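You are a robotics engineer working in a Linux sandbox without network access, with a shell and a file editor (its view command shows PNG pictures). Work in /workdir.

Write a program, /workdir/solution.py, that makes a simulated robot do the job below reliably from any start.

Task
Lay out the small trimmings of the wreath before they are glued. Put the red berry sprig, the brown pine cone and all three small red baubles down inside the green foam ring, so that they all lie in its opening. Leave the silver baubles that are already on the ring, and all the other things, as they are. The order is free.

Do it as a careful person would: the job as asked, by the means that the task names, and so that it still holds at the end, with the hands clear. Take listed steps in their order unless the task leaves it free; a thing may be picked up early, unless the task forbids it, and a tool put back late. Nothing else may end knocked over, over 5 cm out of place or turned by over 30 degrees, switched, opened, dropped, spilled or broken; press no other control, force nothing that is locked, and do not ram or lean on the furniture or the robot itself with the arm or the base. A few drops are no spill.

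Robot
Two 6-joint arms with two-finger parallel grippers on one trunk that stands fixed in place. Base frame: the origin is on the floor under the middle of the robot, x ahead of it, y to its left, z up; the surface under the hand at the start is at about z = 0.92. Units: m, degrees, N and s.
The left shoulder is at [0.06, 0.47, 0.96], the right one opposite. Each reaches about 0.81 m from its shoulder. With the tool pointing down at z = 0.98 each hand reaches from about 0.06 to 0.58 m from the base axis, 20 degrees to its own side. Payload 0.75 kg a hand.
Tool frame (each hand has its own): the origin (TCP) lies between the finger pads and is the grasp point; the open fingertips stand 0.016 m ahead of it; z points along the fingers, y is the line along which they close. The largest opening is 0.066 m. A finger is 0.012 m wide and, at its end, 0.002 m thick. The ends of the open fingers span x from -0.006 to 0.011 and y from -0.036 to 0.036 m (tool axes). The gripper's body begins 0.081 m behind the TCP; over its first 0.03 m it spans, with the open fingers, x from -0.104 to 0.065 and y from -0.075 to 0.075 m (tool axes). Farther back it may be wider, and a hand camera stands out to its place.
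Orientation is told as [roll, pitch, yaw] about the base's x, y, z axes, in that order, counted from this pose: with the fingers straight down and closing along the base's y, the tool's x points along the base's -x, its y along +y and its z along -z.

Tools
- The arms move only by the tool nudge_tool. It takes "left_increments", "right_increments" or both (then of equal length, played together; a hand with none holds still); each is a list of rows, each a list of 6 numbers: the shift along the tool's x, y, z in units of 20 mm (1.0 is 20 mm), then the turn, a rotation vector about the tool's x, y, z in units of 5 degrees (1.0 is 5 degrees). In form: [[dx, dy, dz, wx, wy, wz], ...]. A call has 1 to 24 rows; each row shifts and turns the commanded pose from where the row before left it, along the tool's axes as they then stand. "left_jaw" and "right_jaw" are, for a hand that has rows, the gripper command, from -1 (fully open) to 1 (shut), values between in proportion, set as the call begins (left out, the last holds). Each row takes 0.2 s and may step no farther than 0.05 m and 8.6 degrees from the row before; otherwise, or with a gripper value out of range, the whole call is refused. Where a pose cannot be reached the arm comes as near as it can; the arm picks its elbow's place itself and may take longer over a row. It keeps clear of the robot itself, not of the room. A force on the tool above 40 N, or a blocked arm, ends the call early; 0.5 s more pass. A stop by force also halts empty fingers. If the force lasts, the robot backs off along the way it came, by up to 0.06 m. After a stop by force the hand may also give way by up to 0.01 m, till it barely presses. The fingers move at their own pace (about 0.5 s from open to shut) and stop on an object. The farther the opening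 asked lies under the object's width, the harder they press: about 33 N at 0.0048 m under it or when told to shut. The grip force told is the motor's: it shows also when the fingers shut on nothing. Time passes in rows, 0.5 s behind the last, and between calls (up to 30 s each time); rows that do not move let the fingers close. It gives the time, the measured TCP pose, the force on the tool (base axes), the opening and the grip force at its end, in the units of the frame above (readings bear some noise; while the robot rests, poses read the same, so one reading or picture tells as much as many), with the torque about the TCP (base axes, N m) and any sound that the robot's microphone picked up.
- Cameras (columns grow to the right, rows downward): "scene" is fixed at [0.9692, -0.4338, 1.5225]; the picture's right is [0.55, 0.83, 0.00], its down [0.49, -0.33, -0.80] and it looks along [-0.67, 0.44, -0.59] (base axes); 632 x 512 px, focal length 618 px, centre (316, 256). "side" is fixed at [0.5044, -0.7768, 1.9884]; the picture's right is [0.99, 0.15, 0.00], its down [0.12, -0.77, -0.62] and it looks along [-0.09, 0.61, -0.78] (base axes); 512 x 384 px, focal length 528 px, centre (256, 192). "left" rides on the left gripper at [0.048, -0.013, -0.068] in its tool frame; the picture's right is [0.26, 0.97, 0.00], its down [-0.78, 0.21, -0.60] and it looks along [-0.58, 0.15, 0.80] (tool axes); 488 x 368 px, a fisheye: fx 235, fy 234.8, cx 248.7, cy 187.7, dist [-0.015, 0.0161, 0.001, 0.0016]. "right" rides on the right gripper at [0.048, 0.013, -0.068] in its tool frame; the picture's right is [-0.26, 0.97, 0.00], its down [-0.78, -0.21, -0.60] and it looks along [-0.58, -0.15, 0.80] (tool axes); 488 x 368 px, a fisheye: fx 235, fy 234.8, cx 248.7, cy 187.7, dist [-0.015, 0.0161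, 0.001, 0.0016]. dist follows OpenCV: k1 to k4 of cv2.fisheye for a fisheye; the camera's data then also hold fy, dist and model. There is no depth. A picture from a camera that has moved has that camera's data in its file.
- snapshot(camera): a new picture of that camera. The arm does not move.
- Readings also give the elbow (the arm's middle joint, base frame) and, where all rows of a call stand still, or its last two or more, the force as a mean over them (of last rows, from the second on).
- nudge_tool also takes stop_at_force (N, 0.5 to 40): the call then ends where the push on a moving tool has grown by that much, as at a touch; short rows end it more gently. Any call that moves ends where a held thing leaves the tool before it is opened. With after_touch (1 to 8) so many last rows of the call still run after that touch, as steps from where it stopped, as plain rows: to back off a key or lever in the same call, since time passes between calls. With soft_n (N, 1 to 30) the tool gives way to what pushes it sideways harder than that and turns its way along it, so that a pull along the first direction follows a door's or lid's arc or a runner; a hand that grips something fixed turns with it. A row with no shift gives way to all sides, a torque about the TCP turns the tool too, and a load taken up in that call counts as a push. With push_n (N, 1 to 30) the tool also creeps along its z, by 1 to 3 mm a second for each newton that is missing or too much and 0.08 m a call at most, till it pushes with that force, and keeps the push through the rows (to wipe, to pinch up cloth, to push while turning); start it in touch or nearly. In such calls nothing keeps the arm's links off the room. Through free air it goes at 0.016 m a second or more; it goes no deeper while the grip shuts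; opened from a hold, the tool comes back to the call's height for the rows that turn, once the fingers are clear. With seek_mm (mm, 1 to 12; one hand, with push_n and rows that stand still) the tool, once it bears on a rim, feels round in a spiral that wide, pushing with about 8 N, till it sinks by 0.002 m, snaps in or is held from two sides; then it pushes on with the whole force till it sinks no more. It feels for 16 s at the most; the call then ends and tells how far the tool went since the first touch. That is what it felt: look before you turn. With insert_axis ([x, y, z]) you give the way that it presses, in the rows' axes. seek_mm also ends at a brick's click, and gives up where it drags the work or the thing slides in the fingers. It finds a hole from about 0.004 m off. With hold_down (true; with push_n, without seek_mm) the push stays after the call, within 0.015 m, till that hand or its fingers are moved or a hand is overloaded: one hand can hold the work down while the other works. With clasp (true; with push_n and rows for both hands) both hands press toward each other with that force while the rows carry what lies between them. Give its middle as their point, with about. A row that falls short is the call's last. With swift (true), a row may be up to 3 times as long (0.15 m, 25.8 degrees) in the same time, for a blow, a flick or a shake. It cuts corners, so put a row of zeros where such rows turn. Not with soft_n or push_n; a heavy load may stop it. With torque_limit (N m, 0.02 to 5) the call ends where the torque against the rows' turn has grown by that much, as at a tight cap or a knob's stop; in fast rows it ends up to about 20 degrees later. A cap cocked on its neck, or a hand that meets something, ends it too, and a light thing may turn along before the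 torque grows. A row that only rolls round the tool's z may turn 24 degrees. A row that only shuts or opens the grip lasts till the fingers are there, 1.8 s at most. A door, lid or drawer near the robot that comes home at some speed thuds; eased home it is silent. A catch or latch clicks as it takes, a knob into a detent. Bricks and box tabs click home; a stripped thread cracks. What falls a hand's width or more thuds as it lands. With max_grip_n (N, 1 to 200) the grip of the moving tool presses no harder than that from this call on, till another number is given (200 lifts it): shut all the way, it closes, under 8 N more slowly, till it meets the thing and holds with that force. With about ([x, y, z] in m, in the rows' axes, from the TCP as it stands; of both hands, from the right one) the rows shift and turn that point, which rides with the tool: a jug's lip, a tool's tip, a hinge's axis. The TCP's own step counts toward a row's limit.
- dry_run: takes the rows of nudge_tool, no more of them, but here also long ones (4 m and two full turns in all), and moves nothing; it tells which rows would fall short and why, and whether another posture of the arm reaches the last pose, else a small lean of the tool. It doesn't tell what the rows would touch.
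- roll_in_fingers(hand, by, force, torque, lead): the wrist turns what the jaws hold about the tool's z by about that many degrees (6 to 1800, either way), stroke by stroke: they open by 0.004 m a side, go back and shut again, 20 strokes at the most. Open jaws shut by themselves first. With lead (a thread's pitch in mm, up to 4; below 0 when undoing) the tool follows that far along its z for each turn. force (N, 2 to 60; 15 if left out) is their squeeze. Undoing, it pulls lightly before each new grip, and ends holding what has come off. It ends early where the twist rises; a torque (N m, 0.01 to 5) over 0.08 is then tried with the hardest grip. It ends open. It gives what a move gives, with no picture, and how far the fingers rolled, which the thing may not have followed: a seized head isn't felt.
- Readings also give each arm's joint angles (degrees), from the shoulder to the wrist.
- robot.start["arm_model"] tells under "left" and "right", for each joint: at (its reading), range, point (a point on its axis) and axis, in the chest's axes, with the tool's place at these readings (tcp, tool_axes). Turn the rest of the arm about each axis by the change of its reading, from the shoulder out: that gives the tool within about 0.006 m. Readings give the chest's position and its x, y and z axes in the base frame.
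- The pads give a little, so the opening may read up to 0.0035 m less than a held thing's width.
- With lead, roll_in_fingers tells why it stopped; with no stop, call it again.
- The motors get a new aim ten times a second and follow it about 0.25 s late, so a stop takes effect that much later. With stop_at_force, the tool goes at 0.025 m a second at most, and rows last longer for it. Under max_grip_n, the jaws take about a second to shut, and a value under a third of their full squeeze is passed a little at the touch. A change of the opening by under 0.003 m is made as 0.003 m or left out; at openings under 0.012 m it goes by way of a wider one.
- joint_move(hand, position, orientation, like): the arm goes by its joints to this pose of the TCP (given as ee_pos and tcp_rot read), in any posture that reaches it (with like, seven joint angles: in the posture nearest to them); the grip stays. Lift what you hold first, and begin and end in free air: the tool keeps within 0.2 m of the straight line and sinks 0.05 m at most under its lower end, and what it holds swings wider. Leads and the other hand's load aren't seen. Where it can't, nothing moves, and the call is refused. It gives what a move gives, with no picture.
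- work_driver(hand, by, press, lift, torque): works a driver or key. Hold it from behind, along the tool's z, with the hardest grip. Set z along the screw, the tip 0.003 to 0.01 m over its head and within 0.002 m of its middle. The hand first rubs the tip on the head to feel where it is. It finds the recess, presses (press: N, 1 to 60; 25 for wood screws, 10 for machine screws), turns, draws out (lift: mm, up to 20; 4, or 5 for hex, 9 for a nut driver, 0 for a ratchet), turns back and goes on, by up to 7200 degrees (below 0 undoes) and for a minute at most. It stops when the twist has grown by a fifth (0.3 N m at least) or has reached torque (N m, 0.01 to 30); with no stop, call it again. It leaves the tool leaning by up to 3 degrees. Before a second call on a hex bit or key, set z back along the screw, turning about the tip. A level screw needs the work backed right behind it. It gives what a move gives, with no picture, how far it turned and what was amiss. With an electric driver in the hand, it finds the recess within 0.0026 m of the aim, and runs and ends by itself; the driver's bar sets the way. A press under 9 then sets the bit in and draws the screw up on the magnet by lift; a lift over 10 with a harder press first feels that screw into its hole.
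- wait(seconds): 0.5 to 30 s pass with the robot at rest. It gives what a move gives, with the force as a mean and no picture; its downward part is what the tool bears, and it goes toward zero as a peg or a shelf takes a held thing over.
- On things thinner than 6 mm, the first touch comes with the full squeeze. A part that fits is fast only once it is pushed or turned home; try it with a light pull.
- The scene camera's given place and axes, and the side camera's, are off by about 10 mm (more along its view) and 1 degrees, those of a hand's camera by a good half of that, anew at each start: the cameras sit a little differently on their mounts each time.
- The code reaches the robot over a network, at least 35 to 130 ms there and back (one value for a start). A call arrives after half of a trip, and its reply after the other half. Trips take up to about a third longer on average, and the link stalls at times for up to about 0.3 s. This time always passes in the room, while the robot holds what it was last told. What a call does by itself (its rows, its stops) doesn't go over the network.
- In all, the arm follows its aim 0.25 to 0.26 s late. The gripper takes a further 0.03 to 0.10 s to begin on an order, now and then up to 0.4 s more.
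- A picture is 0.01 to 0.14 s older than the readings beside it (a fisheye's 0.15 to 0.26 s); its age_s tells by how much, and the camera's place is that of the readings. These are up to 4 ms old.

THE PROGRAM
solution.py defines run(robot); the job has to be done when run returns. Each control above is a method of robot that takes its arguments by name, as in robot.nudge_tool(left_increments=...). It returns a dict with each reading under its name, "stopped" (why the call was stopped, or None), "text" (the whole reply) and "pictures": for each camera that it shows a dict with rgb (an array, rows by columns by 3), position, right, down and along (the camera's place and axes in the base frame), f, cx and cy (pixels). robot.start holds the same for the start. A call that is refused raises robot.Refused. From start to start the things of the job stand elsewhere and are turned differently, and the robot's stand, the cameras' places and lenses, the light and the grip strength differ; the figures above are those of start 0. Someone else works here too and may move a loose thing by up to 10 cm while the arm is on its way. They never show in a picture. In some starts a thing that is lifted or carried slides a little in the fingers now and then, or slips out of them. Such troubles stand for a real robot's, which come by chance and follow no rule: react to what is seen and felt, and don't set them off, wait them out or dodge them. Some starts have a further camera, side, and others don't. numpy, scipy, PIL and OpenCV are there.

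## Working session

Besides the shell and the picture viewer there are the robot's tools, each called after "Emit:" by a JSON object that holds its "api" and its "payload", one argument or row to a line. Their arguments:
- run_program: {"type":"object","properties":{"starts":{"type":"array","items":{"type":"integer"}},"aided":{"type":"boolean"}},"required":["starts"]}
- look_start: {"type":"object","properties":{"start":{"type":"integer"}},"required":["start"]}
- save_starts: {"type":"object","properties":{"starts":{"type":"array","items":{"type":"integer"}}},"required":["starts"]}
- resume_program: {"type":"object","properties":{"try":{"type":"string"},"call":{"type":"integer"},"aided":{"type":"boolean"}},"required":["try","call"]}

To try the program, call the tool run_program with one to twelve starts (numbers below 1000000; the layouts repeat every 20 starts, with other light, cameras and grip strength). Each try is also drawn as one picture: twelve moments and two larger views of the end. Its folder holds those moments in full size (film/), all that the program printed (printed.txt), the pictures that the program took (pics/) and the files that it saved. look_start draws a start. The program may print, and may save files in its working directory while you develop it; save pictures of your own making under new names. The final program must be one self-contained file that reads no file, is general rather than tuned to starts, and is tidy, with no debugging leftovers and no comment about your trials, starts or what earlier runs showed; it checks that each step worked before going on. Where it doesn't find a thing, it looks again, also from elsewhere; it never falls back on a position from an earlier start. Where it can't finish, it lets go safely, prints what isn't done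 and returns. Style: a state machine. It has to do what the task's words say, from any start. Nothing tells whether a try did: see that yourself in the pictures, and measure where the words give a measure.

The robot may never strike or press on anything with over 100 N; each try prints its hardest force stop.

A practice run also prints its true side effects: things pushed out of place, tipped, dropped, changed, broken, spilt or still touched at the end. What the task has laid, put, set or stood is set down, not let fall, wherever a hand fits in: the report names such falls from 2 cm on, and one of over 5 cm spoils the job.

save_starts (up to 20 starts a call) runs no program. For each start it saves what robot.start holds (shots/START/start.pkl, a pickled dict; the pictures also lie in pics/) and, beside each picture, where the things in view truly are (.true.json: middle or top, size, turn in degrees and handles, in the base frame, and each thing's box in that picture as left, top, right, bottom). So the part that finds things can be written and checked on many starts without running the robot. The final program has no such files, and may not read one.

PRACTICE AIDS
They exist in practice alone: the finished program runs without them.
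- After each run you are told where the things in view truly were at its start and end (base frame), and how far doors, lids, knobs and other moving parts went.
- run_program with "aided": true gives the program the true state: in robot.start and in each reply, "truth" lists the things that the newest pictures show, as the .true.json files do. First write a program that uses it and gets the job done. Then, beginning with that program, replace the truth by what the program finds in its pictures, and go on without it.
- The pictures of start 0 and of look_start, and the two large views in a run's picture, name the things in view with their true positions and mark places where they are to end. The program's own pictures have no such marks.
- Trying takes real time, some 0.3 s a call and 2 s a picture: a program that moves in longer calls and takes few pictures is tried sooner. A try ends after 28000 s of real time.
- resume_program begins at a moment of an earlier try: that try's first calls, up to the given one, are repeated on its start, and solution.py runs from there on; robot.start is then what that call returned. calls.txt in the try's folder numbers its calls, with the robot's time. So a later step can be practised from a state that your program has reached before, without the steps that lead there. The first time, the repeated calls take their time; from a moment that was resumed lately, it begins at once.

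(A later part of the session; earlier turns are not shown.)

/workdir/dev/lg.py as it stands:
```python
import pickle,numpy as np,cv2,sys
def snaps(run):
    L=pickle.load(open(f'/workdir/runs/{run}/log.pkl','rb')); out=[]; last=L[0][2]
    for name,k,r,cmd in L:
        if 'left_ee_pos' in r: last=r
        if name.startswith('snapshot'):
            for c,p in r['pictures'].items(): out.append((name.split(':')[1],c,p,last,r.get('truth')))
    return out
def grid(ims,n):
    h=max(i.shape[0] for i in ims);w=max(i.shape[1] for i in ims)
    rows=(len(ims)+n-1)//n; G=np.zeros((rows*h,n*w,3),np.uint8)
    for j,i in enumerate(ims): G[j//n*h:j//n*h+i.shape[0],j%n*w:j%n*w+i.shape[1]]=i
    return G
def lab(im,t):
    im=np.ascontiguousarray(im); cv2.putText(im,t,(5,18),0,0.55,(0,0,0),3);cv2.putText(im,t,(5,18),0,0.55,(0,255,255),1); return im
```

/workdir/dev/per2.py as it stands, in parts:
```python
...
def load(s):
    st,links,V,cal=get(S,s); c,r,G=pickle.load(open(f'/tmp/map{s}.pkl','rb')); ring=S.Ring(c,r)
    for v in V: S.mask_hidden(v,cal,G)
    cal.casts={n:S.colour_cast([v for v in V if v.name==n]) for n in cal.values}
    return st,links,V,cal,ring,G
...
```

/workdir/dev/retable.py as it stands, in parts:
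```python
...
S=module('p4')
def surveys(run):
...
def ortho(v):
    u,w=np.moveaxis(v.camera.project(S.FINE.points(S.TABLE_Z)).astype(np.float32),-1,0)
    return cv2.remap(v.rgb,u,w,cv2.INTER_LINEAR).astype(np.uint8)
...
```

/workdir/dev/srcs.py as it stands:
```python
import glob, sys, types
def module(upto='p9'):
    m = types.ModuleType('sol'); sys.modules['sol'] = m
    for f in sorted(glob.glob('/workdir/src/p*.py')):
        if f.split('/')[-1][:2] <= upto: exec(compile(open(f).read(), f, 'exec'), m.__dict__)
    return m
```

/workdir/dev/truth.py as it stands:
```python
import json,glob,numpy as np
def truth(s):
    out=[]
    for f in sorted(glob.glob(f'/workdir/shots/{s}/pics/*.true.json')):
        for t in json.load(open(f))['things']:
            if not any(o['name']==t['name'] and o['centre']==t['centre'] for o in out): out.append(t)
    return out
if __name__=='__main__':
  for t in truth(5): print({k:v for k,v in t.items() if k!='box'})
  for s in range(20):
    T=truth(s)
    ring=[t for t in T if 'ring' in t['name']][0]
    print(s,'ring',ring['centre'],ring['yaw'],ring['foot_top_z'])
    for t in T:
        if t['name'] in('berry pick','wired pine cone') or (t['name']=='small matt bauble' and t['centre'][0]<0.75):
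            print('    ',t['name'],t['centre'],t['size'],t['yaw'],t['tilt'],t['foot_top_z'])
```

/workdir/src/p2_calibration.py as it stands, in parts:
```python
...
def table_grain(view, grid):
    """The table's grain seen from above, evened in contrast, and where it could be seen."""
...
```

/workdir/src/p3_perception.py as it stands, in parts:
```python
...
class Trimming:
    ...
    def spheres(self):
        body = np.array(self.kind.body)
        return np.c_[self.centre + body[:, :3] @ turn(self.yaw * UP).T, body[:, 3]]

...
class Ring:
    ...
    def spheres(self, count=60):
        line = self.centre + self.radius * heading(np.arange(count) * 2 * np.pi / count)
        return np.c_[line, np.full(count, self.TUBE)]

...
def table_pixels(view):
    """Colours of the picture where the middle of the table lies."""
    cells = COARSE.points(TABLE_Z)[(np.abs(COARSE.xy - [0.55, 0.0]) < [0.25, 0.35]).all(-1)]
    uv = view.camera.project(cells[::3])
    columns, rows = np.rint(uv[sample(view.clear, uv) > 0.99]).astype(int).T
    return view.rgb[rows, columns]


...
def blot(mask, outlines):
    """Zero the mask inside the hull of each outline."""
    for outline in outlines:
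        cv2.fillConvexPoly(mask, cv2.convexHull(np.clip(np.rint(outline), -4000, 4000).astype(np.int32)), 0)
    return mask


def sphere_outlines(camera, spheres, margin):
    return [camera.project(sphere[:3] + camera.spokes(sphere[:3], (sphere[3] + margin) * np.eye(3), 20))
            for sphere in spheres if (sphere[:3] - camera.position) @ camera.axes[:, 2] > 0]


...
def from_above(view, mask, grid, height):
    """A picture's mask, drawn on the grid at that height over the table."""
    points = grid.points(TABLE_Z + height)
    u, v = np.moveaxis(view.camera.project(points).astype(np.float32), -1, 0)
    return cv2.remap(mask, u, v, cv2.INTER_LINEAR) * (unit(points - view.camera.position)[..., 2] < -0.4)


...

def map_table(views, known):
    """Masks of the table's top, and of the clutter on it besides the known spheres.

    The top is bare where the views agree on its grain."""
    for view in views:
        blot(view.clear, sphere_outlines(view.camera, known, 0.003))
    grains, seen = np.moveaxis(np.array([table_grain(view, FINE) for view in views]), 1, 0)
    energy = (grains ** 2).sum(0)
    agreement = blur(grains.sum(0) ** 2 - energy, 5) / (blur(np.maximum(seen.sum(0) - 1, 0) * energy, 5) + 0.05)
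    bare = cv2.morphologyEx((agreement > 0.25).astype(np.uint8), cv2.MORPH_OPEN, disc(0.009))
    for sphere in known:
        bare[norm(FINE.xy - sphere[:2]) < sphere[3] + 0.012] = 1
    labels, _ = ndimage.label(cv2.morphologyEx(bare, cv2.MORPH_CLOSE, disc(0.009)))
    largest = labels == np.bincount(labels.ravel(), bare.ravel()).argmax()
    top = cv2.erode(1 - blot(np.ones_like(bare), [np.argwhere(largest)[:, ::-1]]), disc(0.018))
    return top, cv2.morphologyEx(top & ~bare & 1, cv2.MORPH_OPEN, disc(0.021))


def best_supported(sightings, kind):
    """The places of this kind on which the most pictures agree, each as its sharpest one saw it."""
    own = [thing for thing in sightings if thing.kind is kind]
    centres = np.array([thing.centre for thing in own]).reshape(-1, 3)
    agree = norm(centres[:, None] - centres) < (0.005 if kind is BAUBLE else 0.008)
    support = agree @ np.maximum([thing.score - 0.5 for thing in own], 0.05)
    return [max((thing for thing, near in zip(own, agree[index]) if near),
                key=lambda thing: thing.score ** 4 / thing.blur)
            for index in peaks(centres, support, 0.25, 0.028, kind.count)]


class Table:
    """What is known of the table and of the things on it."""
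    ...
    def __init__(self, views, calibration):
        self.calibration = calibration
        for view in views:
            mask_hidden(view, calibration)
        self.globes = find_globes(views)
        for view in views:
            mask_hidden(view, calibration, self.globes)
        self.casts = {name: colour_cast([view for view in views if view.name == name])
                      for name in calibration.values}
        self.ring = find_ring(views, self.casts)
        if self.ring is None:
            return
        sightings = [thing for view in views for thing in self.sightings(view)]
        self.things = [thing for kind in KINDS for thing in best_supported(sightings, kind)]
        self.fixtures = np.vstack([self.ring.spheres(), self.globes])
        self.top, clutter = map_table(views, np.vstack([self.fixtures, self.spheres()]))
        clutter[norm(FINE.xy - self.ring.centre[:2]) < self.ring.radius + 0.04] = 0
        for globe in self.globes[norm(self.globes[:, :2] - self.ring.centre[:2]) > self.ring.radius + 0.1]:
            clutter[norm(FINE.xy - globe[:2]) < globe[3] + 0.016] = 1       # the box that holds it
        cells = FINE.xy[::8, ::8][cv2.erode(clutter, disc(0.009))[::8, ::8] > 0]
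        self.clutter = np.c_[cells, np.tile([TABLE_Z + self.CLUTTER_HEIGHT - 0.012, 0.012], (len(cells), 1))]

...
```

View /workdir/start0/pics/000_scene.png

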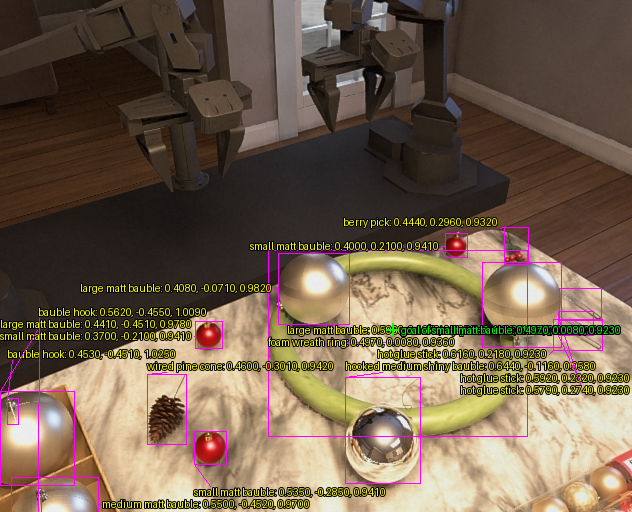

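View /workdir/dev/a.png

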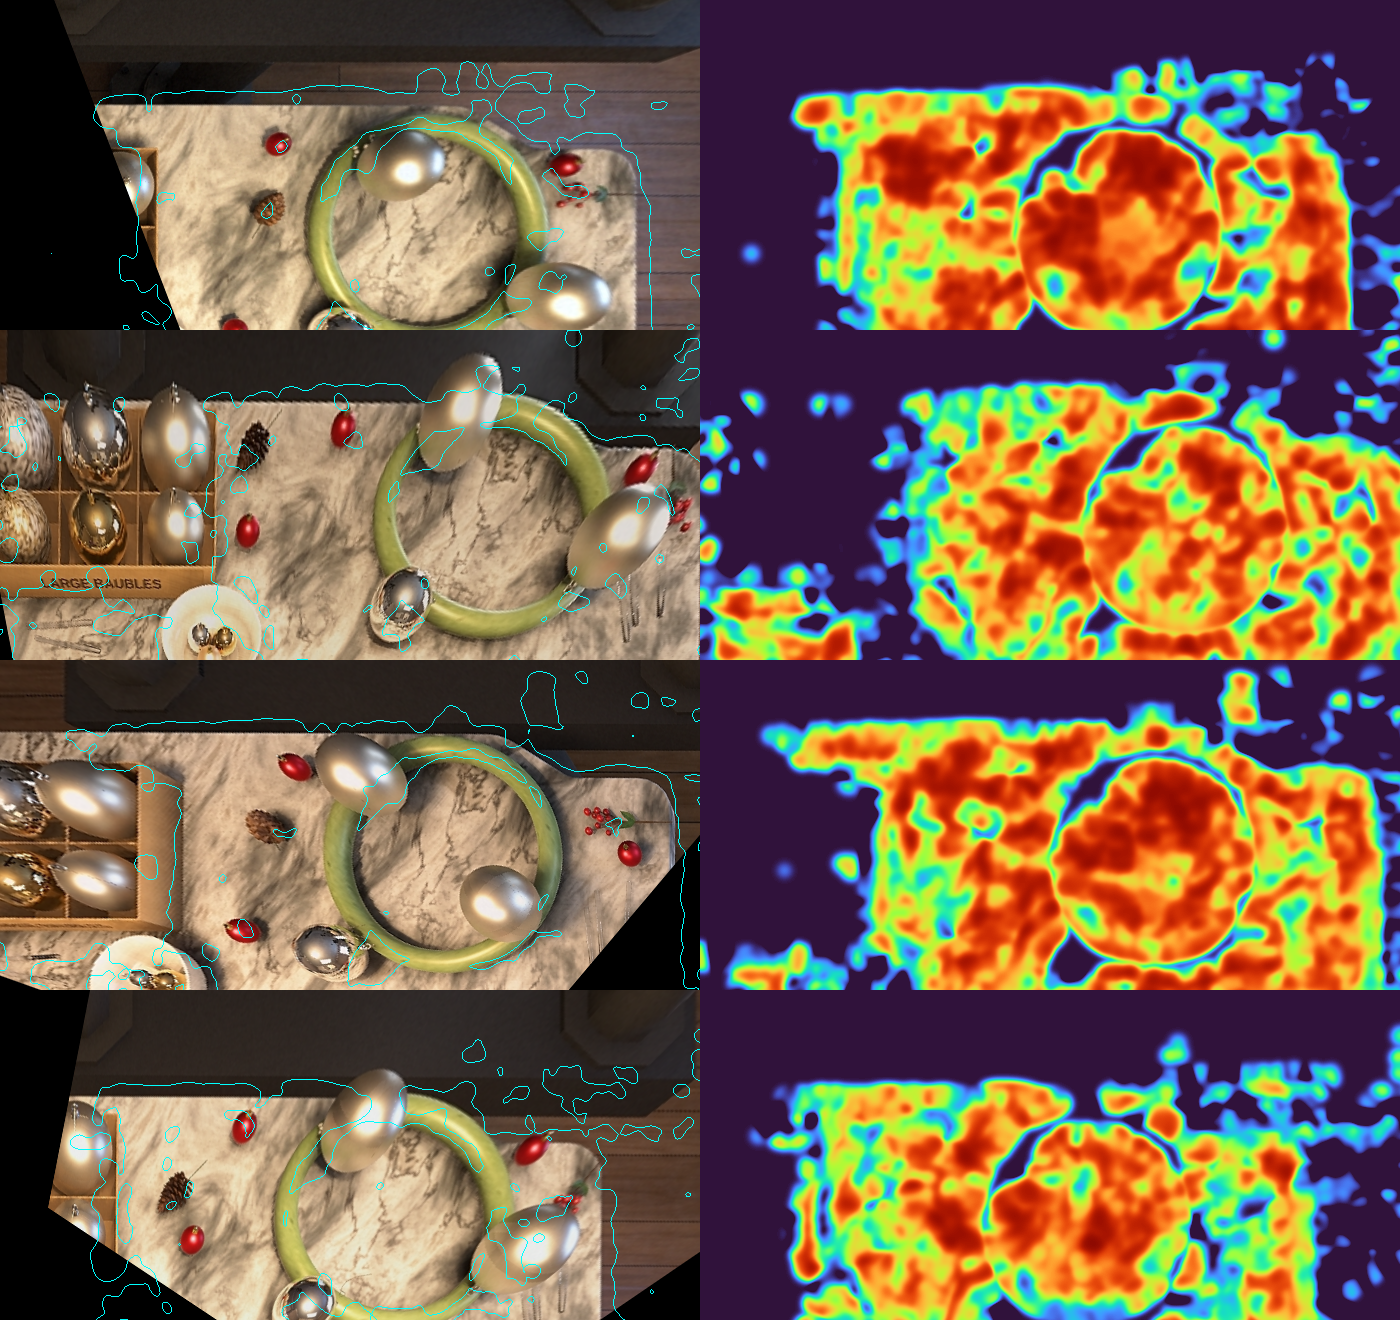

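```bash
cd /workdir/dev && ls; cat cache.py tab.py per2.py; ls -la /tmp/*.pkl | head -40; cat ../runs/009_start7/debug.txt | head -150
```

```text
a.png
agree.py
b.png
base.py
cache.py
cal.py
cam.py
col.py
errs.pkl
errs.py
feas.py
fit.py
fmodel.py
hands.png
joints.py
leads.py
lg.py
logtail.py
m2.py
mont.py
ortho.py
per1.py
per2.py
plan.py
probe_sprig.py
probe_stretch.py
probe_survey.py
prof.py
reg.py
retable.py
scene_0.png
scene_12.png
scene_16.png
scene_4.png
scene_8.png
show.py
srcs.py
tab.py
tipfit.py
tips.py
truth.py
import pickle,time,sys,numpy as np
from srcs import module
from truth import truth
S=module('p3')
RUNS=[0,1,2,3,5,7,9,10,13,17,18,19]
def views_of(S,run,tags=('survey','parked')):
    L=pickle.load(open(f'/workdir/runs/{run}/log.pkl','rb')); st=L[0][2]; last=st
    links={h:S.Linkage(st,h) for h in S.HANDS}; V=[]
    for name,k,r,cmd in L[1:]:
        if 'left_ee_pos' in r: last=r
        if name.startswith('snapshot'):
            c=k['camera']; V.append(S.View(c,r['pictures'][c],last,links))
    return st,links,V
def get(S,s):
    st,links,V=views_of(S,f'006_start{s}')
    cal=S.Calibration(links,list(dict.fromkeys(v.name for v in V))); cal.values=pickle.load(open(f'/tmp/cal{s}.pkl','rb')); cal.place(V)
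    return st,links,V,cal
if __name__=='__main__':
  from ortho import boxcal
  for s in map(int,sys.argv[1:]):
    st,links,V=views_of(S,f'006_start{s}')
    t=time.time(); cal=S.Calibration(links,list(dict.fromkeys(v.name for v in V))); ok=cal.survey(V)
    pickle.dump(cal.values,open(f'/tmp/cal{s}.pkl','wb'))
    _,P,U=boxcal(s,'scene'); sc=V[0]
    e=np.array([sc.camera.hit(u,t['centre'][2])-t['centre'] for t,u in zip(P,U) if 'small' in t['name']])[:,:2]*1000
    print(s,ok,'%.0fs'%(time.time()-t),{n:cal.agreeing(n) for n in cal.values},sum(len(r[0]) for r in cal.pairs.values()),'scene err',e.round(0).tolist())
from cache import *; import cv2; from lg import grid,lab
from per2 import true_things
ims=[]
for s in map(int,sys.argv[2:]):
    st,links,V,cal=get(S,s); V=[v for v in V if v.name!='side']; cal.values.pop('side',0); t0=time.time()
    T=S.Table(V,cal); pickle.dump({k:v for k,v in T.__dict__.items()if k!='calibration'},open(f'/tmp/tab{s}.pkl','wb'))
    print(s,'%.0fs'%(time.time()-t0),[(t.kind.name[0],int(min(S.norm((t.centre-x[1])[:2]) for x in true_things(s) if x[0]==t.kind.name[0])*1000)) for t in T.things])
    uv=V[0].camera.project(S.FINE.points(.92)).astype(np.float32)
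    o=cv2.remap(V[0].rgb[...,::-1].astype(np.uint8),uv[...,0],uv[...,1],1)
    o[T.clutter>0]=o[T.clutter>0]//2+np.uint8([120,0,0]); cv2.drawContours(o,cv2.findContours(T.top,0,1)[0],-1,(0,255,255),2)
    cv2.imwrite(f'/tmp/tab{s}.png',cv2.resize(o,None,fx=.5,fy=.5,interpolation=cv2.INTER_AREA))
from cache import *
def load(s):
    st,links,V,cal=get(S,s); c,r,G=pickle.load(open(f'/tmp/map{s}.pkl','rb')); ring=S.Ring(c,r)
    for v in V: S.mask_hidden(v,cal,G)
    cal.casts={n:S.colour_cast([v for v in V if v.name==n]) for n in cal.values}
    return st,links,V,cal,ring,G
def true_things(s):
    out=[]
    for t in truth(s):
        c=np.array(t['centre'])
        if t['name']=='small matt bauble' and c[2]<.945 and c[0]<.73: out.append(('r',c,0))
        if t['name']=='wired pine cone' and c[1]>-.45: out.append(('p',c,t['yaw']))
        if t['name']=='berry pick' and c[1]>0: out.append(('b',c,t['yaw']))
    return out
if __name__=='__main__':
  for s in map(int,sys.argv[1:]):
    st,links,V,cal,ring,G=load(s); T=true_things(s); rows=[[] for t in T]; fp=[]; t0=time.time()
    for i,v in enumerate(V):
        for f in S.find_trimmings(v,cal.casts[v.name],ring):
            k=[j for j,t in enumerate(T) if t[0]==f.kind.name[0] and S.norm((t[1]-f.centre)[:2])<.035]
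            if not k: fp.append((i,f.kind.name[0],(f.centre[:2]-ring.centre[:2]).round(2).tolist(),round(float(f.score),2))); continue
            t=T[k[0]]; e=(f.centre-t[1])*1000; dy=np.degrees(f.yaw)-t[2]; dy=(dy+90)%180-90 if t[0]=='p' else (dy+180)%360-180
            if t[0]!='r': e=e@S.turn(np.radians(t[2])*S.UP)
            rows[k[0]].append('%d:%.0f,%.0f%s(%.0f)'%(i,e[0],e[1],'' if t[0]=='r' else '/%.0f'%dy,f.score*10))
    print(s,'%.1fs'%(time.time()-t0),'FP',fp)
    for t,r in zip(T,rows):
        if t[0]!='r' or len(r)<4: print('  ',t[0],*r)
-rw-r--r-- 1 agent agent    608 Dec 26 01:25 /tmp/cal0.pkl
-rw-r--r-- 1 agent agent    608 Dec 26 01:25 /tmp/cal1.pkl
-rw-r--r-- 1 agent agent    608 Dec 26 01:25 /tmp/cal10.pkl
-rw-r--r-- 1 agent agent    608 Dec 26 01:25 /tmp/cal13.pkl
-rw-r--r-- 1 agent agent    608 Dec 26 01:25 /tmp/cal17.pkl
-rw-r--r-- 1 agent agent    608 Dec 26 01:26 /tmp/cal18.pkl
-rw-r--r-- 1 agent agent    608 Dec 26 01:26 /tmp/cal19.pkl
-rw-r--r-- 1 agent agent    608 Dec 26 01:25 /tmp/cal2.pkl
-rw-r--r-- 1 agent agent    608 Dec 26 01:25 /tmp/cal3.pkl
-rw-r--r-- 1 agent agent    608 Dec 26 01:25 /tmp/cal5.pkl
-rw-r--r-- 1 agent agent    608 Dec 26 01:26 /tmp/cal7.pkl
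-rw-r--r-- 1 agent agent    608 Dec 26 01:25 /tmp/cal9.pkl
-rw-r--r-- 1 agent agent    608 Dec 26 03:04 /tmp/cal_009_start0.pkl
-rw-r--r-- 1 agent agent    608 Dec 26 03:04 /tmp/cal_009_start13.pkl
-rw-r--r-- 1 agent agent    608 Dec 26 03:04 /tmp/cal_009_start5.pkl
-rw-r--r-- 1 agent agent    608 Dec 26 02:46 /tmp/cal_009_start7.pkl
-rw-r--r-- 1 agent agent 690455 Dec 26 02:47 /tmp/frows.pkl
-rw-r--r-- 1 agent agent    428 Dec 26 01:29 /tmp/map0.pkl
-rw-r--r-- 1 agent agent    428 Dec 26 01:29 /tmp/map1.pkl
-rw-r--r-- 1 agent agent    428 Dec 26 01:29 /tmp/map10.pkl
-rw-r--r-- 1 agent agent    428 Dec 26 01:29 /tmp/map13.pkl
-rw-r--r-- 1 agent agent    460 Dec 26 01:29 /tmp/map17.pkl
-rw-r--r-- 1 agent agent    460 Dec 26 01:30 /tmp/map18.pkl
-rw-r--r-- 1 agent agent    460 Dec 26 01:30 /tmp/map19.pkl
-rw-r--r-- 1 agent agent    460 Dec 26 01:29 /tmp/map2.pkl
-rw-r--r-- 1 agent agent    460 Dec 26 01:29 /tmp/map3.pkl
-rw-r--r-- 1 agent agent    428 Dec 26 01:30 /tmp/map5.pkl
-rw-r--r-- 1 agent agent    460 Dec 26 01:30 /tmp/map7.pkl
-rw-r--r-- 1 agent agent    428 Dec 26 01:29 /tmp/map9.pkl
-rw-r--r-- 1 agent agent 984711 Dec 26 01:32 /tmp/tab0.pkl
-rw-r--r-- 1 agent agent 984711 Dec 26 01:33 /tmp/tab1.pkl
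-rw-r--r-- 1 agent agent 984711 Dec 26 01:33 /tmp/tab10.pkl
-rw-r--r-- 1 agent agent 984711 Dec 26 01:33 /tmp/tab13.pkl
-rw-r--r-- 1 agent agent 984743 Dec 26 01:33 /tmp/tab17.pkl
-rw-r--r-- 1 agent agent 984743 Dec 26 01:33 /tmp/tab18.pkl
-rw-r--r-- 1 agent agent 984743 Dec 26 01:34 /tmp/tab19.pkl
-rw-r--r-- 1 agent agent 984743 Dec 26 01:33 /tmp/tab2.pkl
-rw-r--r-- 1 agent agent 984743 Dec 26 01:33 /tmp/tab3.pkl
-rw-r--r-- 1 agent agent 984711 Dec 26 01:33 /tmp/tab5.pkl
-rw-r--r-- 1 agent agent 984743 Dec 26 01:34 /tmp/tab7.pkl
0 SURVEY
    [('r', 0.643, -0.226, 0), ('r', 0.402, 0.258, 0), ('r', 0.371, -0.163, 0), ('p', 0.465, -0.176, -36), ('b', 0.442, 0.319, 89)] [0.498 0.056] 6
50 CHOOSE
    right red bauble [ 0.371 -0.163] -> [ 0.312 -0.09 ] grip [11. 15.] cost 0.03
50 APPROACH
      seen [1.5 0.9] 0
      try    err  -1.5  -0.8   4.1 lag   0  -1  -8 lead -0.9 F  6 z   6 w 65.9 0N 
      seen [-1. -1.] 0
87 GRASP
      try    err  -0.5   0.1   1.0 lag   1  -0  -6 lead -0.6 F  5 z   4 w 53.8 0N 
      try    err   0.9   1.9   1.3 lag  -0  -2  -7 lead -0.6 F  7 z   7 w 53.8 0N 
      try    err  -0.1   0.0  -0.3 lag  -0  -2  -7 lead -0.7 F  8 z   7 w 53.8 0N 
      shut   err   0.4  -0.8  -2.0 lag  -1  -1  -5 lead -0.5 F  5 z   5 w 32.8 10N 
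98 CARRY
      path z [40. 40. 40. 40. 40. 41. 41. 41. 41.]
      lift   err  -1.4  -2.6   0.6 lag   0   1  13 lead  1.5 F  9 z  -9 w 32.8 9N 
      carry  err  -0.3  -2.0   2.6 lag   1   3  -3 lead -0.6 F 18 z  -4 w 32.8 10N 
103 SET_DOWN
      above  err   1.1   4.1   5.0 lag  -1  -1  -8 lead -0.7 F  9 z   8 w 32.8 10N 
      try    err   0.1   1.1  -0.6 lag  -1  -2  -7 lead -0.5 F  6 z   5 w 32.8 10N 
      try    err   0.2  -1.2   1.2 lag  -1  -1  -8 lead -0.8 F  7 z   6 w 32.8 10N 
      try    err  -0.1   0.4  -0.5 lag  -1  -1  -8 lead -0.7 F  8 z   7 w 32.8 9N 
109 RELEASE
      open   err   0.2  -0.0  -1.7 lag  -1  -1  -6 lead -0.6 F  7 z   6 w 46.4 0N 
      placed True [ 1. -2.] 0 5
118 CHOOSE
    right pine cone [ 0.457 -0.175] -> [0.582 0.024] grip [44.  0.] cost 0.84
118 APPROACH
      seen [11.6 -4.2] -18
      try    err   3.1  -1.9   0.8 lag  -4   1  14 lead  2.2 F 28 z   1 w 65.5 0N 
      seen [1.4 0.2] -25
132 CHOOSE
132 SURVEY
    [('r', 0.643, -0.225, 0), ('r', 0.402, 0.259, 0), ('r', 0.314, -0.091, 0), ('p', 0.465, -0.177, -35), ('b', 0.442, 0.319, 89)] [0.498 0.056] 7
182 CHOOSE
    right red bauble [ 0.643 -0.225] -> [0.294 0.126] grip [ 32. -15.] cost 0.31
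182 APPROACH
      seen [-0.4  0.2] 0
      try    err  -1.1  -2.3  -1.6 lag   2   3   0 lead -0.1 F 22 z  -4 w 65.5 0N 
      seen [0.8 0.3] 0
214 GRASP
      try    err  -2.3  -0.7  -1.6 lag   2   2   0 lead -0.3 F 22 z  -3 w 53.4 0N 
      try    err   0.3   0.2   0.1 lag   2   2   0 lead -0.3 F 24 z  -3 w 53.4 0N 
      try    err  -0.2   1.3  -0.6 lag   2   1   1 lead -0.2 F 16 z  -0 w 53.4 0N 
      shut   err   1.2   2.0   0.4 lag   1   0  -0 lead -0.1 F 13 z   1 w 33.5 10N 
225 CARRY
      path z [40. 64. 64. 52. 52. 77. 77. 41. 41.]
      lift   err  -0.8  -0.3  -6.0 lag  -0  -0  29 lead  2.5 F 10 z -10 w 33.5 10N 
      carry  err   1.6  -1.1   1.2 lag  -2   2  -1 lead -0.3 F 38 z  -8 w 33.5 11N 
240 SET_DOWN
      above  err   0.4   1.7   2.4 lag  -2  -0   4 lead  1.1 F  6 z   2 w 33.5 10N 
      try    err  -0.4  -1.1  -8.2 lag  -2   1  23 lead  2.0 F 38 z   3 w 33.5 10N 
      try    err  -0.0  -0.7   5.4 lag  -1   1  18 lead  1.8 F 16 z  -9 w 33.5 9N 
      try    err  -1.6   1.3  -2.9 lag   0   0  18 lead  1.9 F 31 z   4 w 33.5 10N 
      try    err  -0.5   0.2  -2.9 lag   1  -0  23 lead  1.9 F 20 z  -3 w 33.5 10N 
      try    err   0.1  -0.9   1.0 lag   1   1  21 lead  1.8 F  9 z  -7 w 33.5 10N 
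250 RELEASE
      open   err   0.6  -0.9   1.8 lag   0   1  20 lead  1.7 F 10 z  -3 w 47.6 0N 
      placed False [0. 0.] 0 4
260 SURVEY
    [('r', 0.402, 0.258, 0), ('r', 0.313, -0.091, 0), ('r', 0.807, 0.137, 0), ('p', 0.465, -0.177, -35), ('b', 0.442, 0.319, 89)] [0.498 0.056] 7
309 CHOOSE
    left red bauble [ 0.313 -0.091] -> [0.498 0.12 ] grip [26.  0.] cost 0.07
309 APPROACH
      seen [0.3 0.3] 0
      try    err  -1.3  -1.7   5.3 lag   2  -0  -8 lead -0.6 F  8 z   6 w 65.9 0N 
      seen [-0.5  0.2] 0
347 GRASP
      try    err  -0.6  -0.5   1.9 lag   2   0  -7 lead -0.8 F  4 z   4 w 53.8 0N 
      try    err   0.1   2.8  -5.2 lag   2  -2  -2 lead -0.8 F 26 z  -3 w 53.8 0N 
      try    err  -0.3   0.4   0.4 lag   2  -3  -2 lead -0.7 F 27 z  -3 w 53.8 0N 
      shut   err   0.7  -0.7   0.8 lag   1  -2  -3 lead -0.4 F 27 z  -0 w 32.8 10N 
358 CARRY
      path z [40. 52. 64. 64. 64. 65. 53. 41. 41.]
      lift   err   0.4  -0.1  -4.6 lag   1  -1   2 lead -0.4 F 27 z  -8 w 32.8 9N 
      carry  err  -3.0   1.7   1.0 lag   3  -1  -3 lead -0.9 F 21 z  -5 w 32.8 10N 
368 SET_DOWN
      above  err   2.6  -0.0   2.9 lag   1  -1  -6 lead -0.6 F  4 z   3 w 32.8 10N 
      try    err   1.2  -0.7   3.1 lag  -0  -0  -9 lead -0.7 F  7 z   6 w 32.8 9N 
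      try    err   0.3  -0.6   0.1 lag  -1   0  -9 lead -0.8 F  7 z   6 w 32.8 10N 
      try    err  -1.3  -0.0  -1.0 lag   1   0  -8 lead -0.7 F  7 z   6 w 32.8 10N 
375 RELEASE
      open   err  -2.0  -0.4  -1.4 lag   1   1  -7 lead -0.7 F  2 z   1 w 46.8 0N 
      placed True [-3.  1.] 0 4
384 CHOOSE
384 SURVEY
    [('r', 0.496, 0.122, 0), ('r', 0.402, 0.258, 0), ('r', 0.81, 0.142, 0), ('p', 0.466, -0.176, -35), ('b', 0.442, 0.319, 89)] [0.498 0.056] 7
432 CHOOSE
    left berry sprig [0.442 0.319] -> [0.426 0.096] grip [ 11. 180.] cost 0.08
432 APPROACH
      seen [-0.7 -0.8] 1
      try    err   2.9   0.7   5.9 lag   0  -2  -7 lead -0.9 F  7 z   6 w 65.5 0N 
      seen [ 0.1 -0.4] -1
470 GRASP
      try    err   0.6   0.5   2.2 lag   0  -2  -7 lead -1.0 F  7 z   7 w 49.5 0N 
      try    err   0.8  -0.6  -0.1 lag  -1  -1  -7 lead -0.9 F  7 z   6 w 49.5 0N 
      try    err  -0.2  -0.6   0.3 lag  -0  -0  -7 lead -0.9 F  5 z   5 w 49.5 0N 
      shut   err  -1.1  -1.1  -1.8 lag   0   0  -5 lead -0.7 F  6 z   0 w 25.4 10N 
481 CARRY
      path z [53. 64. 76. 76. 65. 65. 65. 78. 89.]
      lift   err  -2.6   0.7   3.7 lag   1  -0  10 lead  1.2 F 10 z -10 w 25.4 10N 
      carry  err  -0.2   2.0   2.1 lag   1  -2  -3 lead -0.8 F 30 z -10 w 25.4 10N 
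488 SET_DOWN
      above  err   1.4  -1.1   2.3 lag  -1  -1   1 lead  0.4 F 17 z   6 w 25.4 10N 
      try    err  -0.2  -0.5   2.1 lag  -1  -0  -1 lead  0.2 F  6 z   3 w 25.4 10N 
      try    err  -0.8  -0.9   3.5 lag  -0   1  -8 lead -0.5 F  8 z   6 w 25.4 9N 
      try    err  -0.3  -0.3  -1.2 lag   0   1  -6 lead -0.4 F  6 z   4 w 25.4 10N 
496 RELEASE
      open   err  -0.3  -0.3  -1.3 lag   0   1  -6 lead -0.4 F  4 z   2 w 39.4 0N 
      placed True [1. 2.] 1 5
509 CHOOSE
    right pine cone [ 0.466 -0.176] -> [0.582 0.024] grip [44.  0.] cost 0.88
509 APPROACH
      seen [ 3.5 -3. ] -9
      try    err   1.7  -1.3  -3.2 lag  -3   2  16 lead  2.6 F 28 z   1 w 65.5 0N 
      seen [ 2.6 -5. ] -12
529 GRASP
      try    err  -0.7   1.4   1.8 lag  -2   0  14 lead  2.1 F 18 z  -2 w 61.6 0N 
      try    err  -0.2  -1.0   2.8 lag  -2   1  -7 lead -0.4 F  5 z   5 w 61.6 0N 
      try    err   1.1  -0.1  -0.4 lag  -3   1  -7 lead -0.1 F  8 z   7 w 61.6 0N 
      shut   err   0.4   0.6  -1.8 lag  -2   1  -5 lead -0.1 F  6 z   5 w 39.8 10N 
539 CARRY
      path z [40. 52. 64. 64. 64. 65. 65. 65. 65.]
      lift   err  -2.7  -1.3  -5.2 lag  -1   1  18 lead  1.9 F  8 z  -8 w 39.8 10N 
      carry  err   2.1  -1.7  -1.2 lag  -2   2  -1 lead  0.7 F  9 z   5 w 39.8 10N 
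546 SET_DOWN
      above  err  -0.0   0.9  -9.6 lag  -2   1  -1 lead  0.7 F  9 z   1 w 39.8 10N 
      try    err   0.9   0.1  -9.0 lag  -3   1  24 lead  2.8 F 38 z   4 w 39.8 10N 
      try    err  -2.2   0.7  -9.2 lag  -1  -0  -3 lead  0.7 F  9 z   4 w 39.8 9N 
      try    err  -0.7   0.4  -7.0 lag   0  -1  19 lead  2.7 F 18 z  -7 w 39.8 10N 
      try    err   0.8   0.4   0.2 lag  -1  -1  19 lead  2.6 F 39 z   3 w 39.8 10N 
554 RELEASE
      open   err   0.5  -0.1   0.1 lag  -0  -0  19 lead  2.5 F 12 z  -1 w 53.8 0N 
   STOP 561.5 stopped in row 3 (right hand): the force on the tool passed its limit at 40 N (the readings are from after the stop); the commanded pose is now the measured one
      placed True [13. 10.] 33 5
562 CHOOSE
    left red bauble [0.401 0.257] -> [0.498 0.06 ] grip [ 19. -15.] cost 0.41
562 APPROACH
   STOP 564.0 stopped in row 4 (right hand): the force on the tool passed its limit at 40 N (the readings are from after the stop); the commanded pose is now the measured one
      seen [0.3 0.9] 0
      try    err   2.9   0.0   1.0 lag  -2  -2   3 lead  0.6 F 11 z   3 w 65.9 0N 
      seen [-0.3 -0.6] 0
578 GRASP
      try    err   0.3   0.2   0.1 lag  -2  -2   4 lead  0.8 F 16 z   3 w 53.8 0N 
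      try    err   0.0   0.5   4.5 lag  -2  -3  -6 lead -0.6 F  8 z   6 w 53.8 0N 
      try    err   0.3  -0.3   0.4 lag  -2  -2  -6 lead -0.8 F  7 z   7 w 53.8 0N 
      shut   err  -0.4  -1.1  -2.2 lag  -2  -2  -4 lead -0.4 F  9 z   7 w 33.1 10N 
589 CARRY
      path z [76. 65. 64. 64. 64. 65. 65. 65. 43.]
      lift   err  -2.8   1.5   3.3 lag  -1  -2  10 lead  1.3 F  7 z  -6 w 33.1 10N 
```

```bash
cd /workdir/dev && cat > allsurv.py <<'EOF'
# cache of first surveys: /tmp/sv_<name>.pkl = (links-free) views, cal values, table
import pickle,sys,os,numpy as np,cv2
import retable; from retable import S,surveys,ortho
import cache
NAMES=['006_start%d'%s for s in cache.RUNS]+['009_start%d'%s for s in (0,5,7,8,12,13)]
def get(name):
    f=f'/tmp/sv_{name}.pkl'
    if os.path.exists(f): return pickle.load(open(f,'rb'))
    if name.startswith('006'): st,links,V,cal=cache.get(S,int(name[9:]))
    else: links,cal,SV,o=surveys(name); V=SV[0]
    t=S.Table(V,cal); out=(links,cal,V,t); pickle.dump(out,open(f,'wb')); return out
if __name__=='__main__':
    for n in NAMES[int(sys.argv[1])::2]: get(n); print(n,flush=True)
EOF
sed -i "s/^S=module('p3')/S=sys.modules.get('sol') or module('p3')/" cache.py
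(python3 allsurv.py 0 & python3 allsurv.py 1; wait) 2>&1 | tail -20
```

```text
006_start0
006_start1
006_start2
006_start3
006_start5
006_start7
006_start9
006_start10
006_start13
006_start17
006_start19
006_start18
009_start5
009_start0
009_start7
009_start8
009_start13
009_start12
```

```bash
cd /workdir/dev && cat > top2.py <<'EOF'
from allsurv import *
from scipy import ndimage
from lg import grid
FINE,blur,disc,norm,TABLE_Z=S.FINE,S.blur,S.disc,S.norm,S.TABLE_Z
def mt(views,known):
    grains, seen = np.moveaxis(np.array([S.table_grain(view, FINE) for view in views]), 1, 0)
    energy = (grains ** 2).sum(0)
    agreement = blur(grains.sum(0) ** 2 - energy, 5) / (blur(np.maximum(seen.sum(0) - 1, 0) * energy, 5) + 0.05)
    light=sum(S.from_above(v,v.clear*(v.rgb[...,1]>0.5*np.median(S.table_pixels(v)[:,1])),FINE,0) for v in views)
    cover=sum(S.from_above(v,v.clear,FINE,0) for v in views)
    return agreement,light/(cover+.3)
ims=[]
for n in NAMES[int(sys.argv[1]):int(sys.argv[2])]:
    links,cal,V,t=get(n); known=np.vstack([t.fixtures,t.spheres()])
    a,l=mt(V,known)
    bare=cv2.morphologyEx(((a>.25)&(l>.5)).astype(np.uint8),cv2.MORPH_OPEN,disc(.006))
    im=ortho(V[0]); cv2.drawContours(im,cv2.findContours(bare,1,1)[0],-1,(0,255,255),1)
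    ims.append(np.hstack([im[30:300,150:850],cv2.applyColorMap(np.clip(l*255,0,255).astype(np.uint8),cv2.COLORMAP_TURBO)[30:300,150:850,::-1]]))
cv2.imwrite('a.png',np.vstack(ims)[...,::-1])
EOF
python3 top2.py 12 18
```

```text
(no output)
```

View /workdir/dev/a.png

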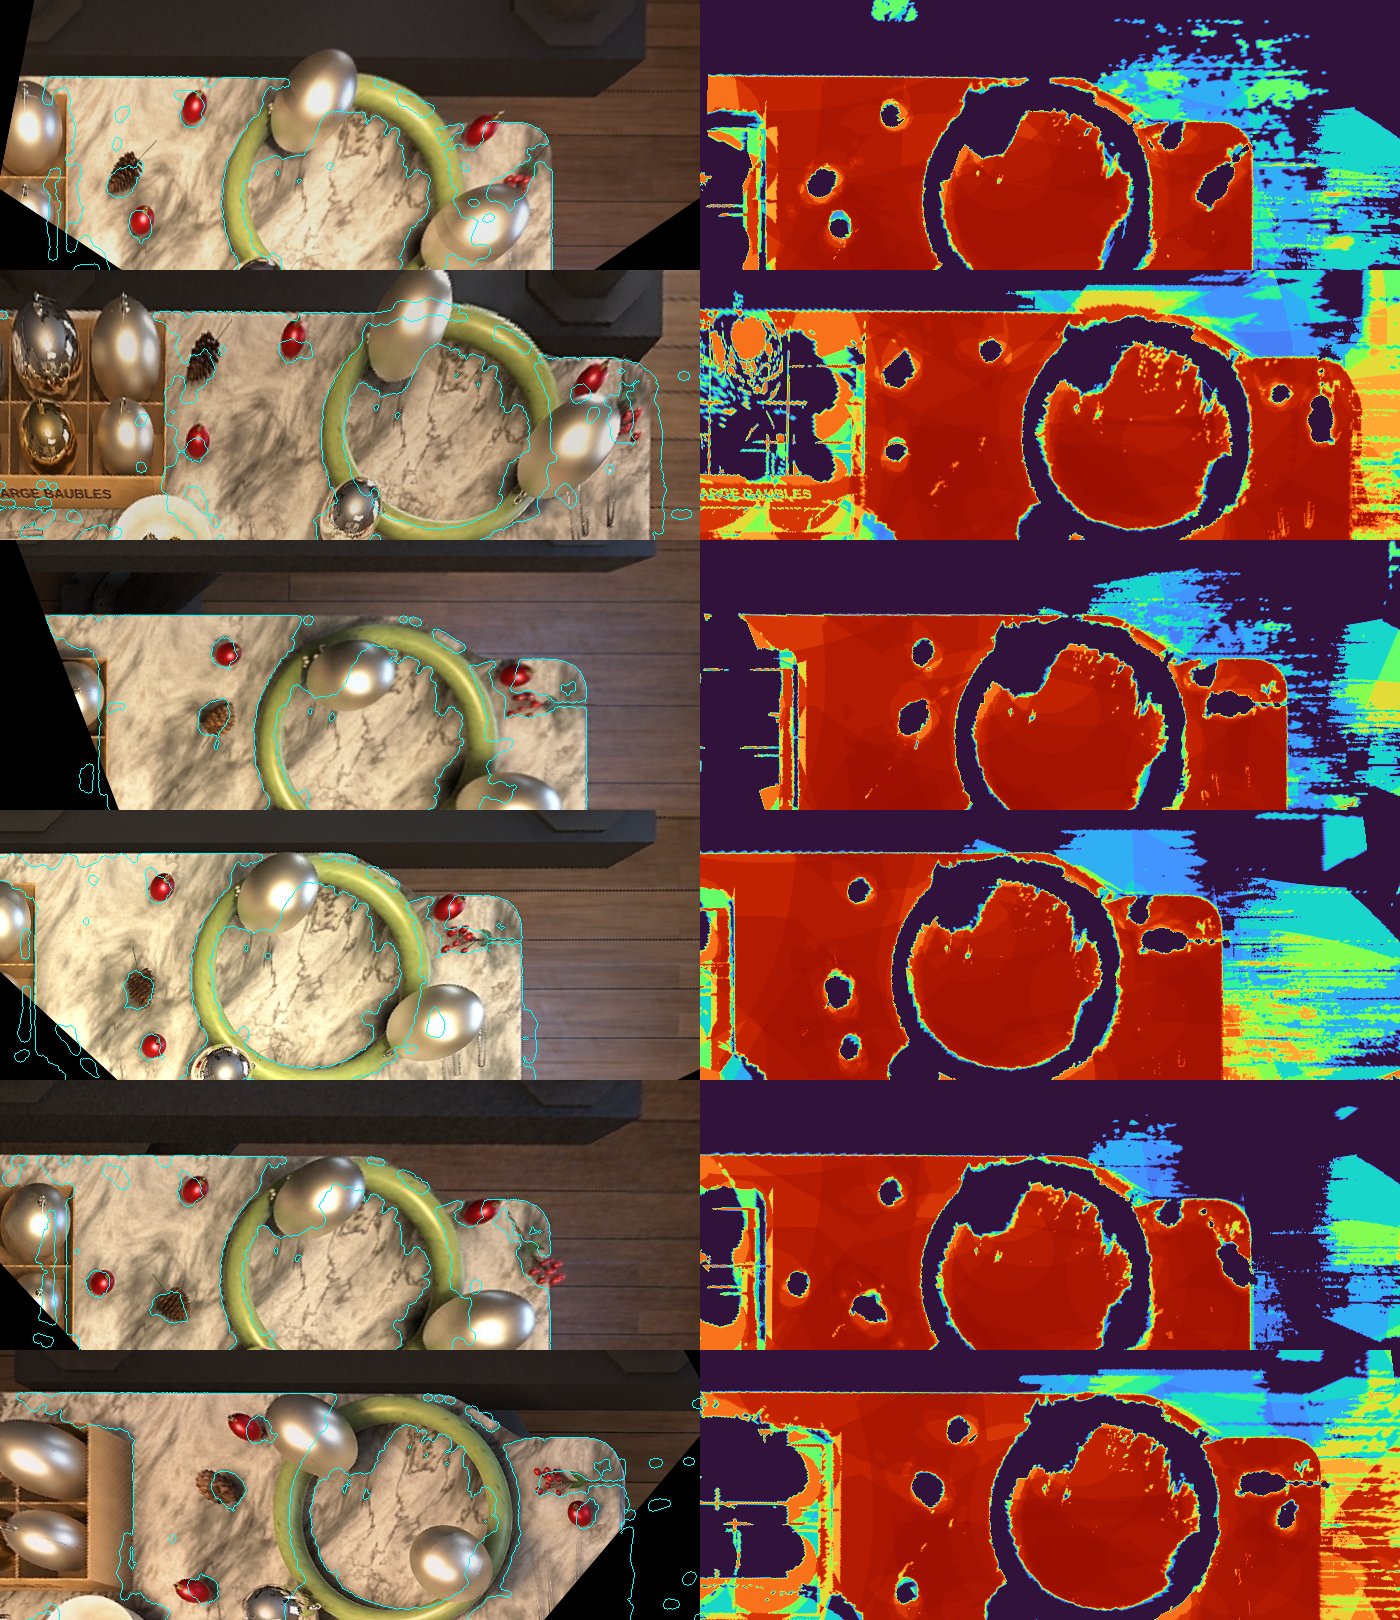

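```bash
cd /workdir && python3 - <<'EOF'
import re
p='src/p3_perception.py'; s=open(p).read()
a=s.index('def map_table'); b=s.index('def best_supported')
s=s[:a]+'''def map_table(views, known):
    """Masks of the table's top, and of the clutter on it besides the known spheres.

    The top is bare where the views agree on its grain; it is lighter than the floor."""
    for view in views:
        blot(view.clear, sphere_outlines(view.camera, known, 0.003))
    grains, seen = np.moveaxis(np.array([table_grain(view, FINE) for view in views]), 1, 0)
    energy = (grains ** 2).sum(0)
    agreement = blur(grains.sum(0) ** 2 - energy, 5) / (blur(np.maximum(seen.sum(0) - 1, 0) * energy, 5) + 0.05)
    lights = [view.rgb[..., 1] > 0.5 * np.median(np.r_[table_pixels(view)[:, 1], 170]) for view in views]
    lightness = (sum(from_above(view, view.clear * light, FINE, 0) for view, light in zip(views, lights))
                 / (sum(from_above(view, view.clear, FINE, 0) for view in views) + 0.3))

    def main_part(mask, rim):
        mask = cv2.morphologyEx(mask.astype(np.uint8), cv2.MORPH_OPEN, disc(0.009))
        for sphere in known:
            mask[norm(FINE.xy - sphere[:2]) < sphere[3] + rim] = 1
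        labels, _ = ndimage.label(cv2.morphologyEx(mask, cv2.MORPH_CLOSE, disc(0.009)))
        return mask, labels == np.bincount(labels.ravel(), mask.ravel()).argmax()

    bare, largest = main_part(agreement > 0.25, 0.012)
    hull = cv2.erode(1 - blot(np.ones_like(bare), [np.argwhere(largest)[:, ::-1]]), disc(0.018))
    top = ndimage.binary_fill_holes(main_part((agreement > 0.25) & (lightness > 0.7), 0.004)[1])
    return top, cv2.morphologyEx(hull & ~bare & 1, cv2.MORPH_OPEN, disc(0.021))


'''+s[b:]
s=s.replace('''        self.top, clutter = map_table(views, np.vstack([self.fixtures, self.spheres()]))
''','''        top, clutter = map_table(views, np.vstack([self.fixtures, self.spheres()]))
        self.inland = FINE.step * ndimage.distance_transform_edt(top)       # how far from the top's edge
''')
open(p,'w').write(s)
EOF
cd dev && cat > top3.py <<'EOF'
from allsurv import *
from scipy import ndimage
ims=[]
for n in NAMES:
    links,cal,V,t=get(n); known=np.vstack([t.fixtures,t.spheres()])
    top,cl=S.map_table(V,known); inl=S.FINE.step*ndimage.distance_transform_edt(top)
    im=ortho(V[0]); im[cl>0]=im[cl>0]//2+np.uint8([0,0,120])
    cv2.drawContours(im,cv2.findContours(top.astype(np.uint8),1,1)[0],-1,(0,255,255),2)
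    cv2.drawContours(im,cv2.findContours((inl>.035).astype(np.uint8),1,1)[0],-1,(0,255,0),2)
    ims.append(cv2.resize(im[20:440,100:880],None,fx=.62,fy=.62,interpolation=cv2.INTER_AREA))
cv2.imwrite('a.png',np.vstack([np.hstack(ims[i:i+3]) for i in range(0,18,3)])[...,::-1])
EOF
python3 top3.py
```

```text
(no output)
```

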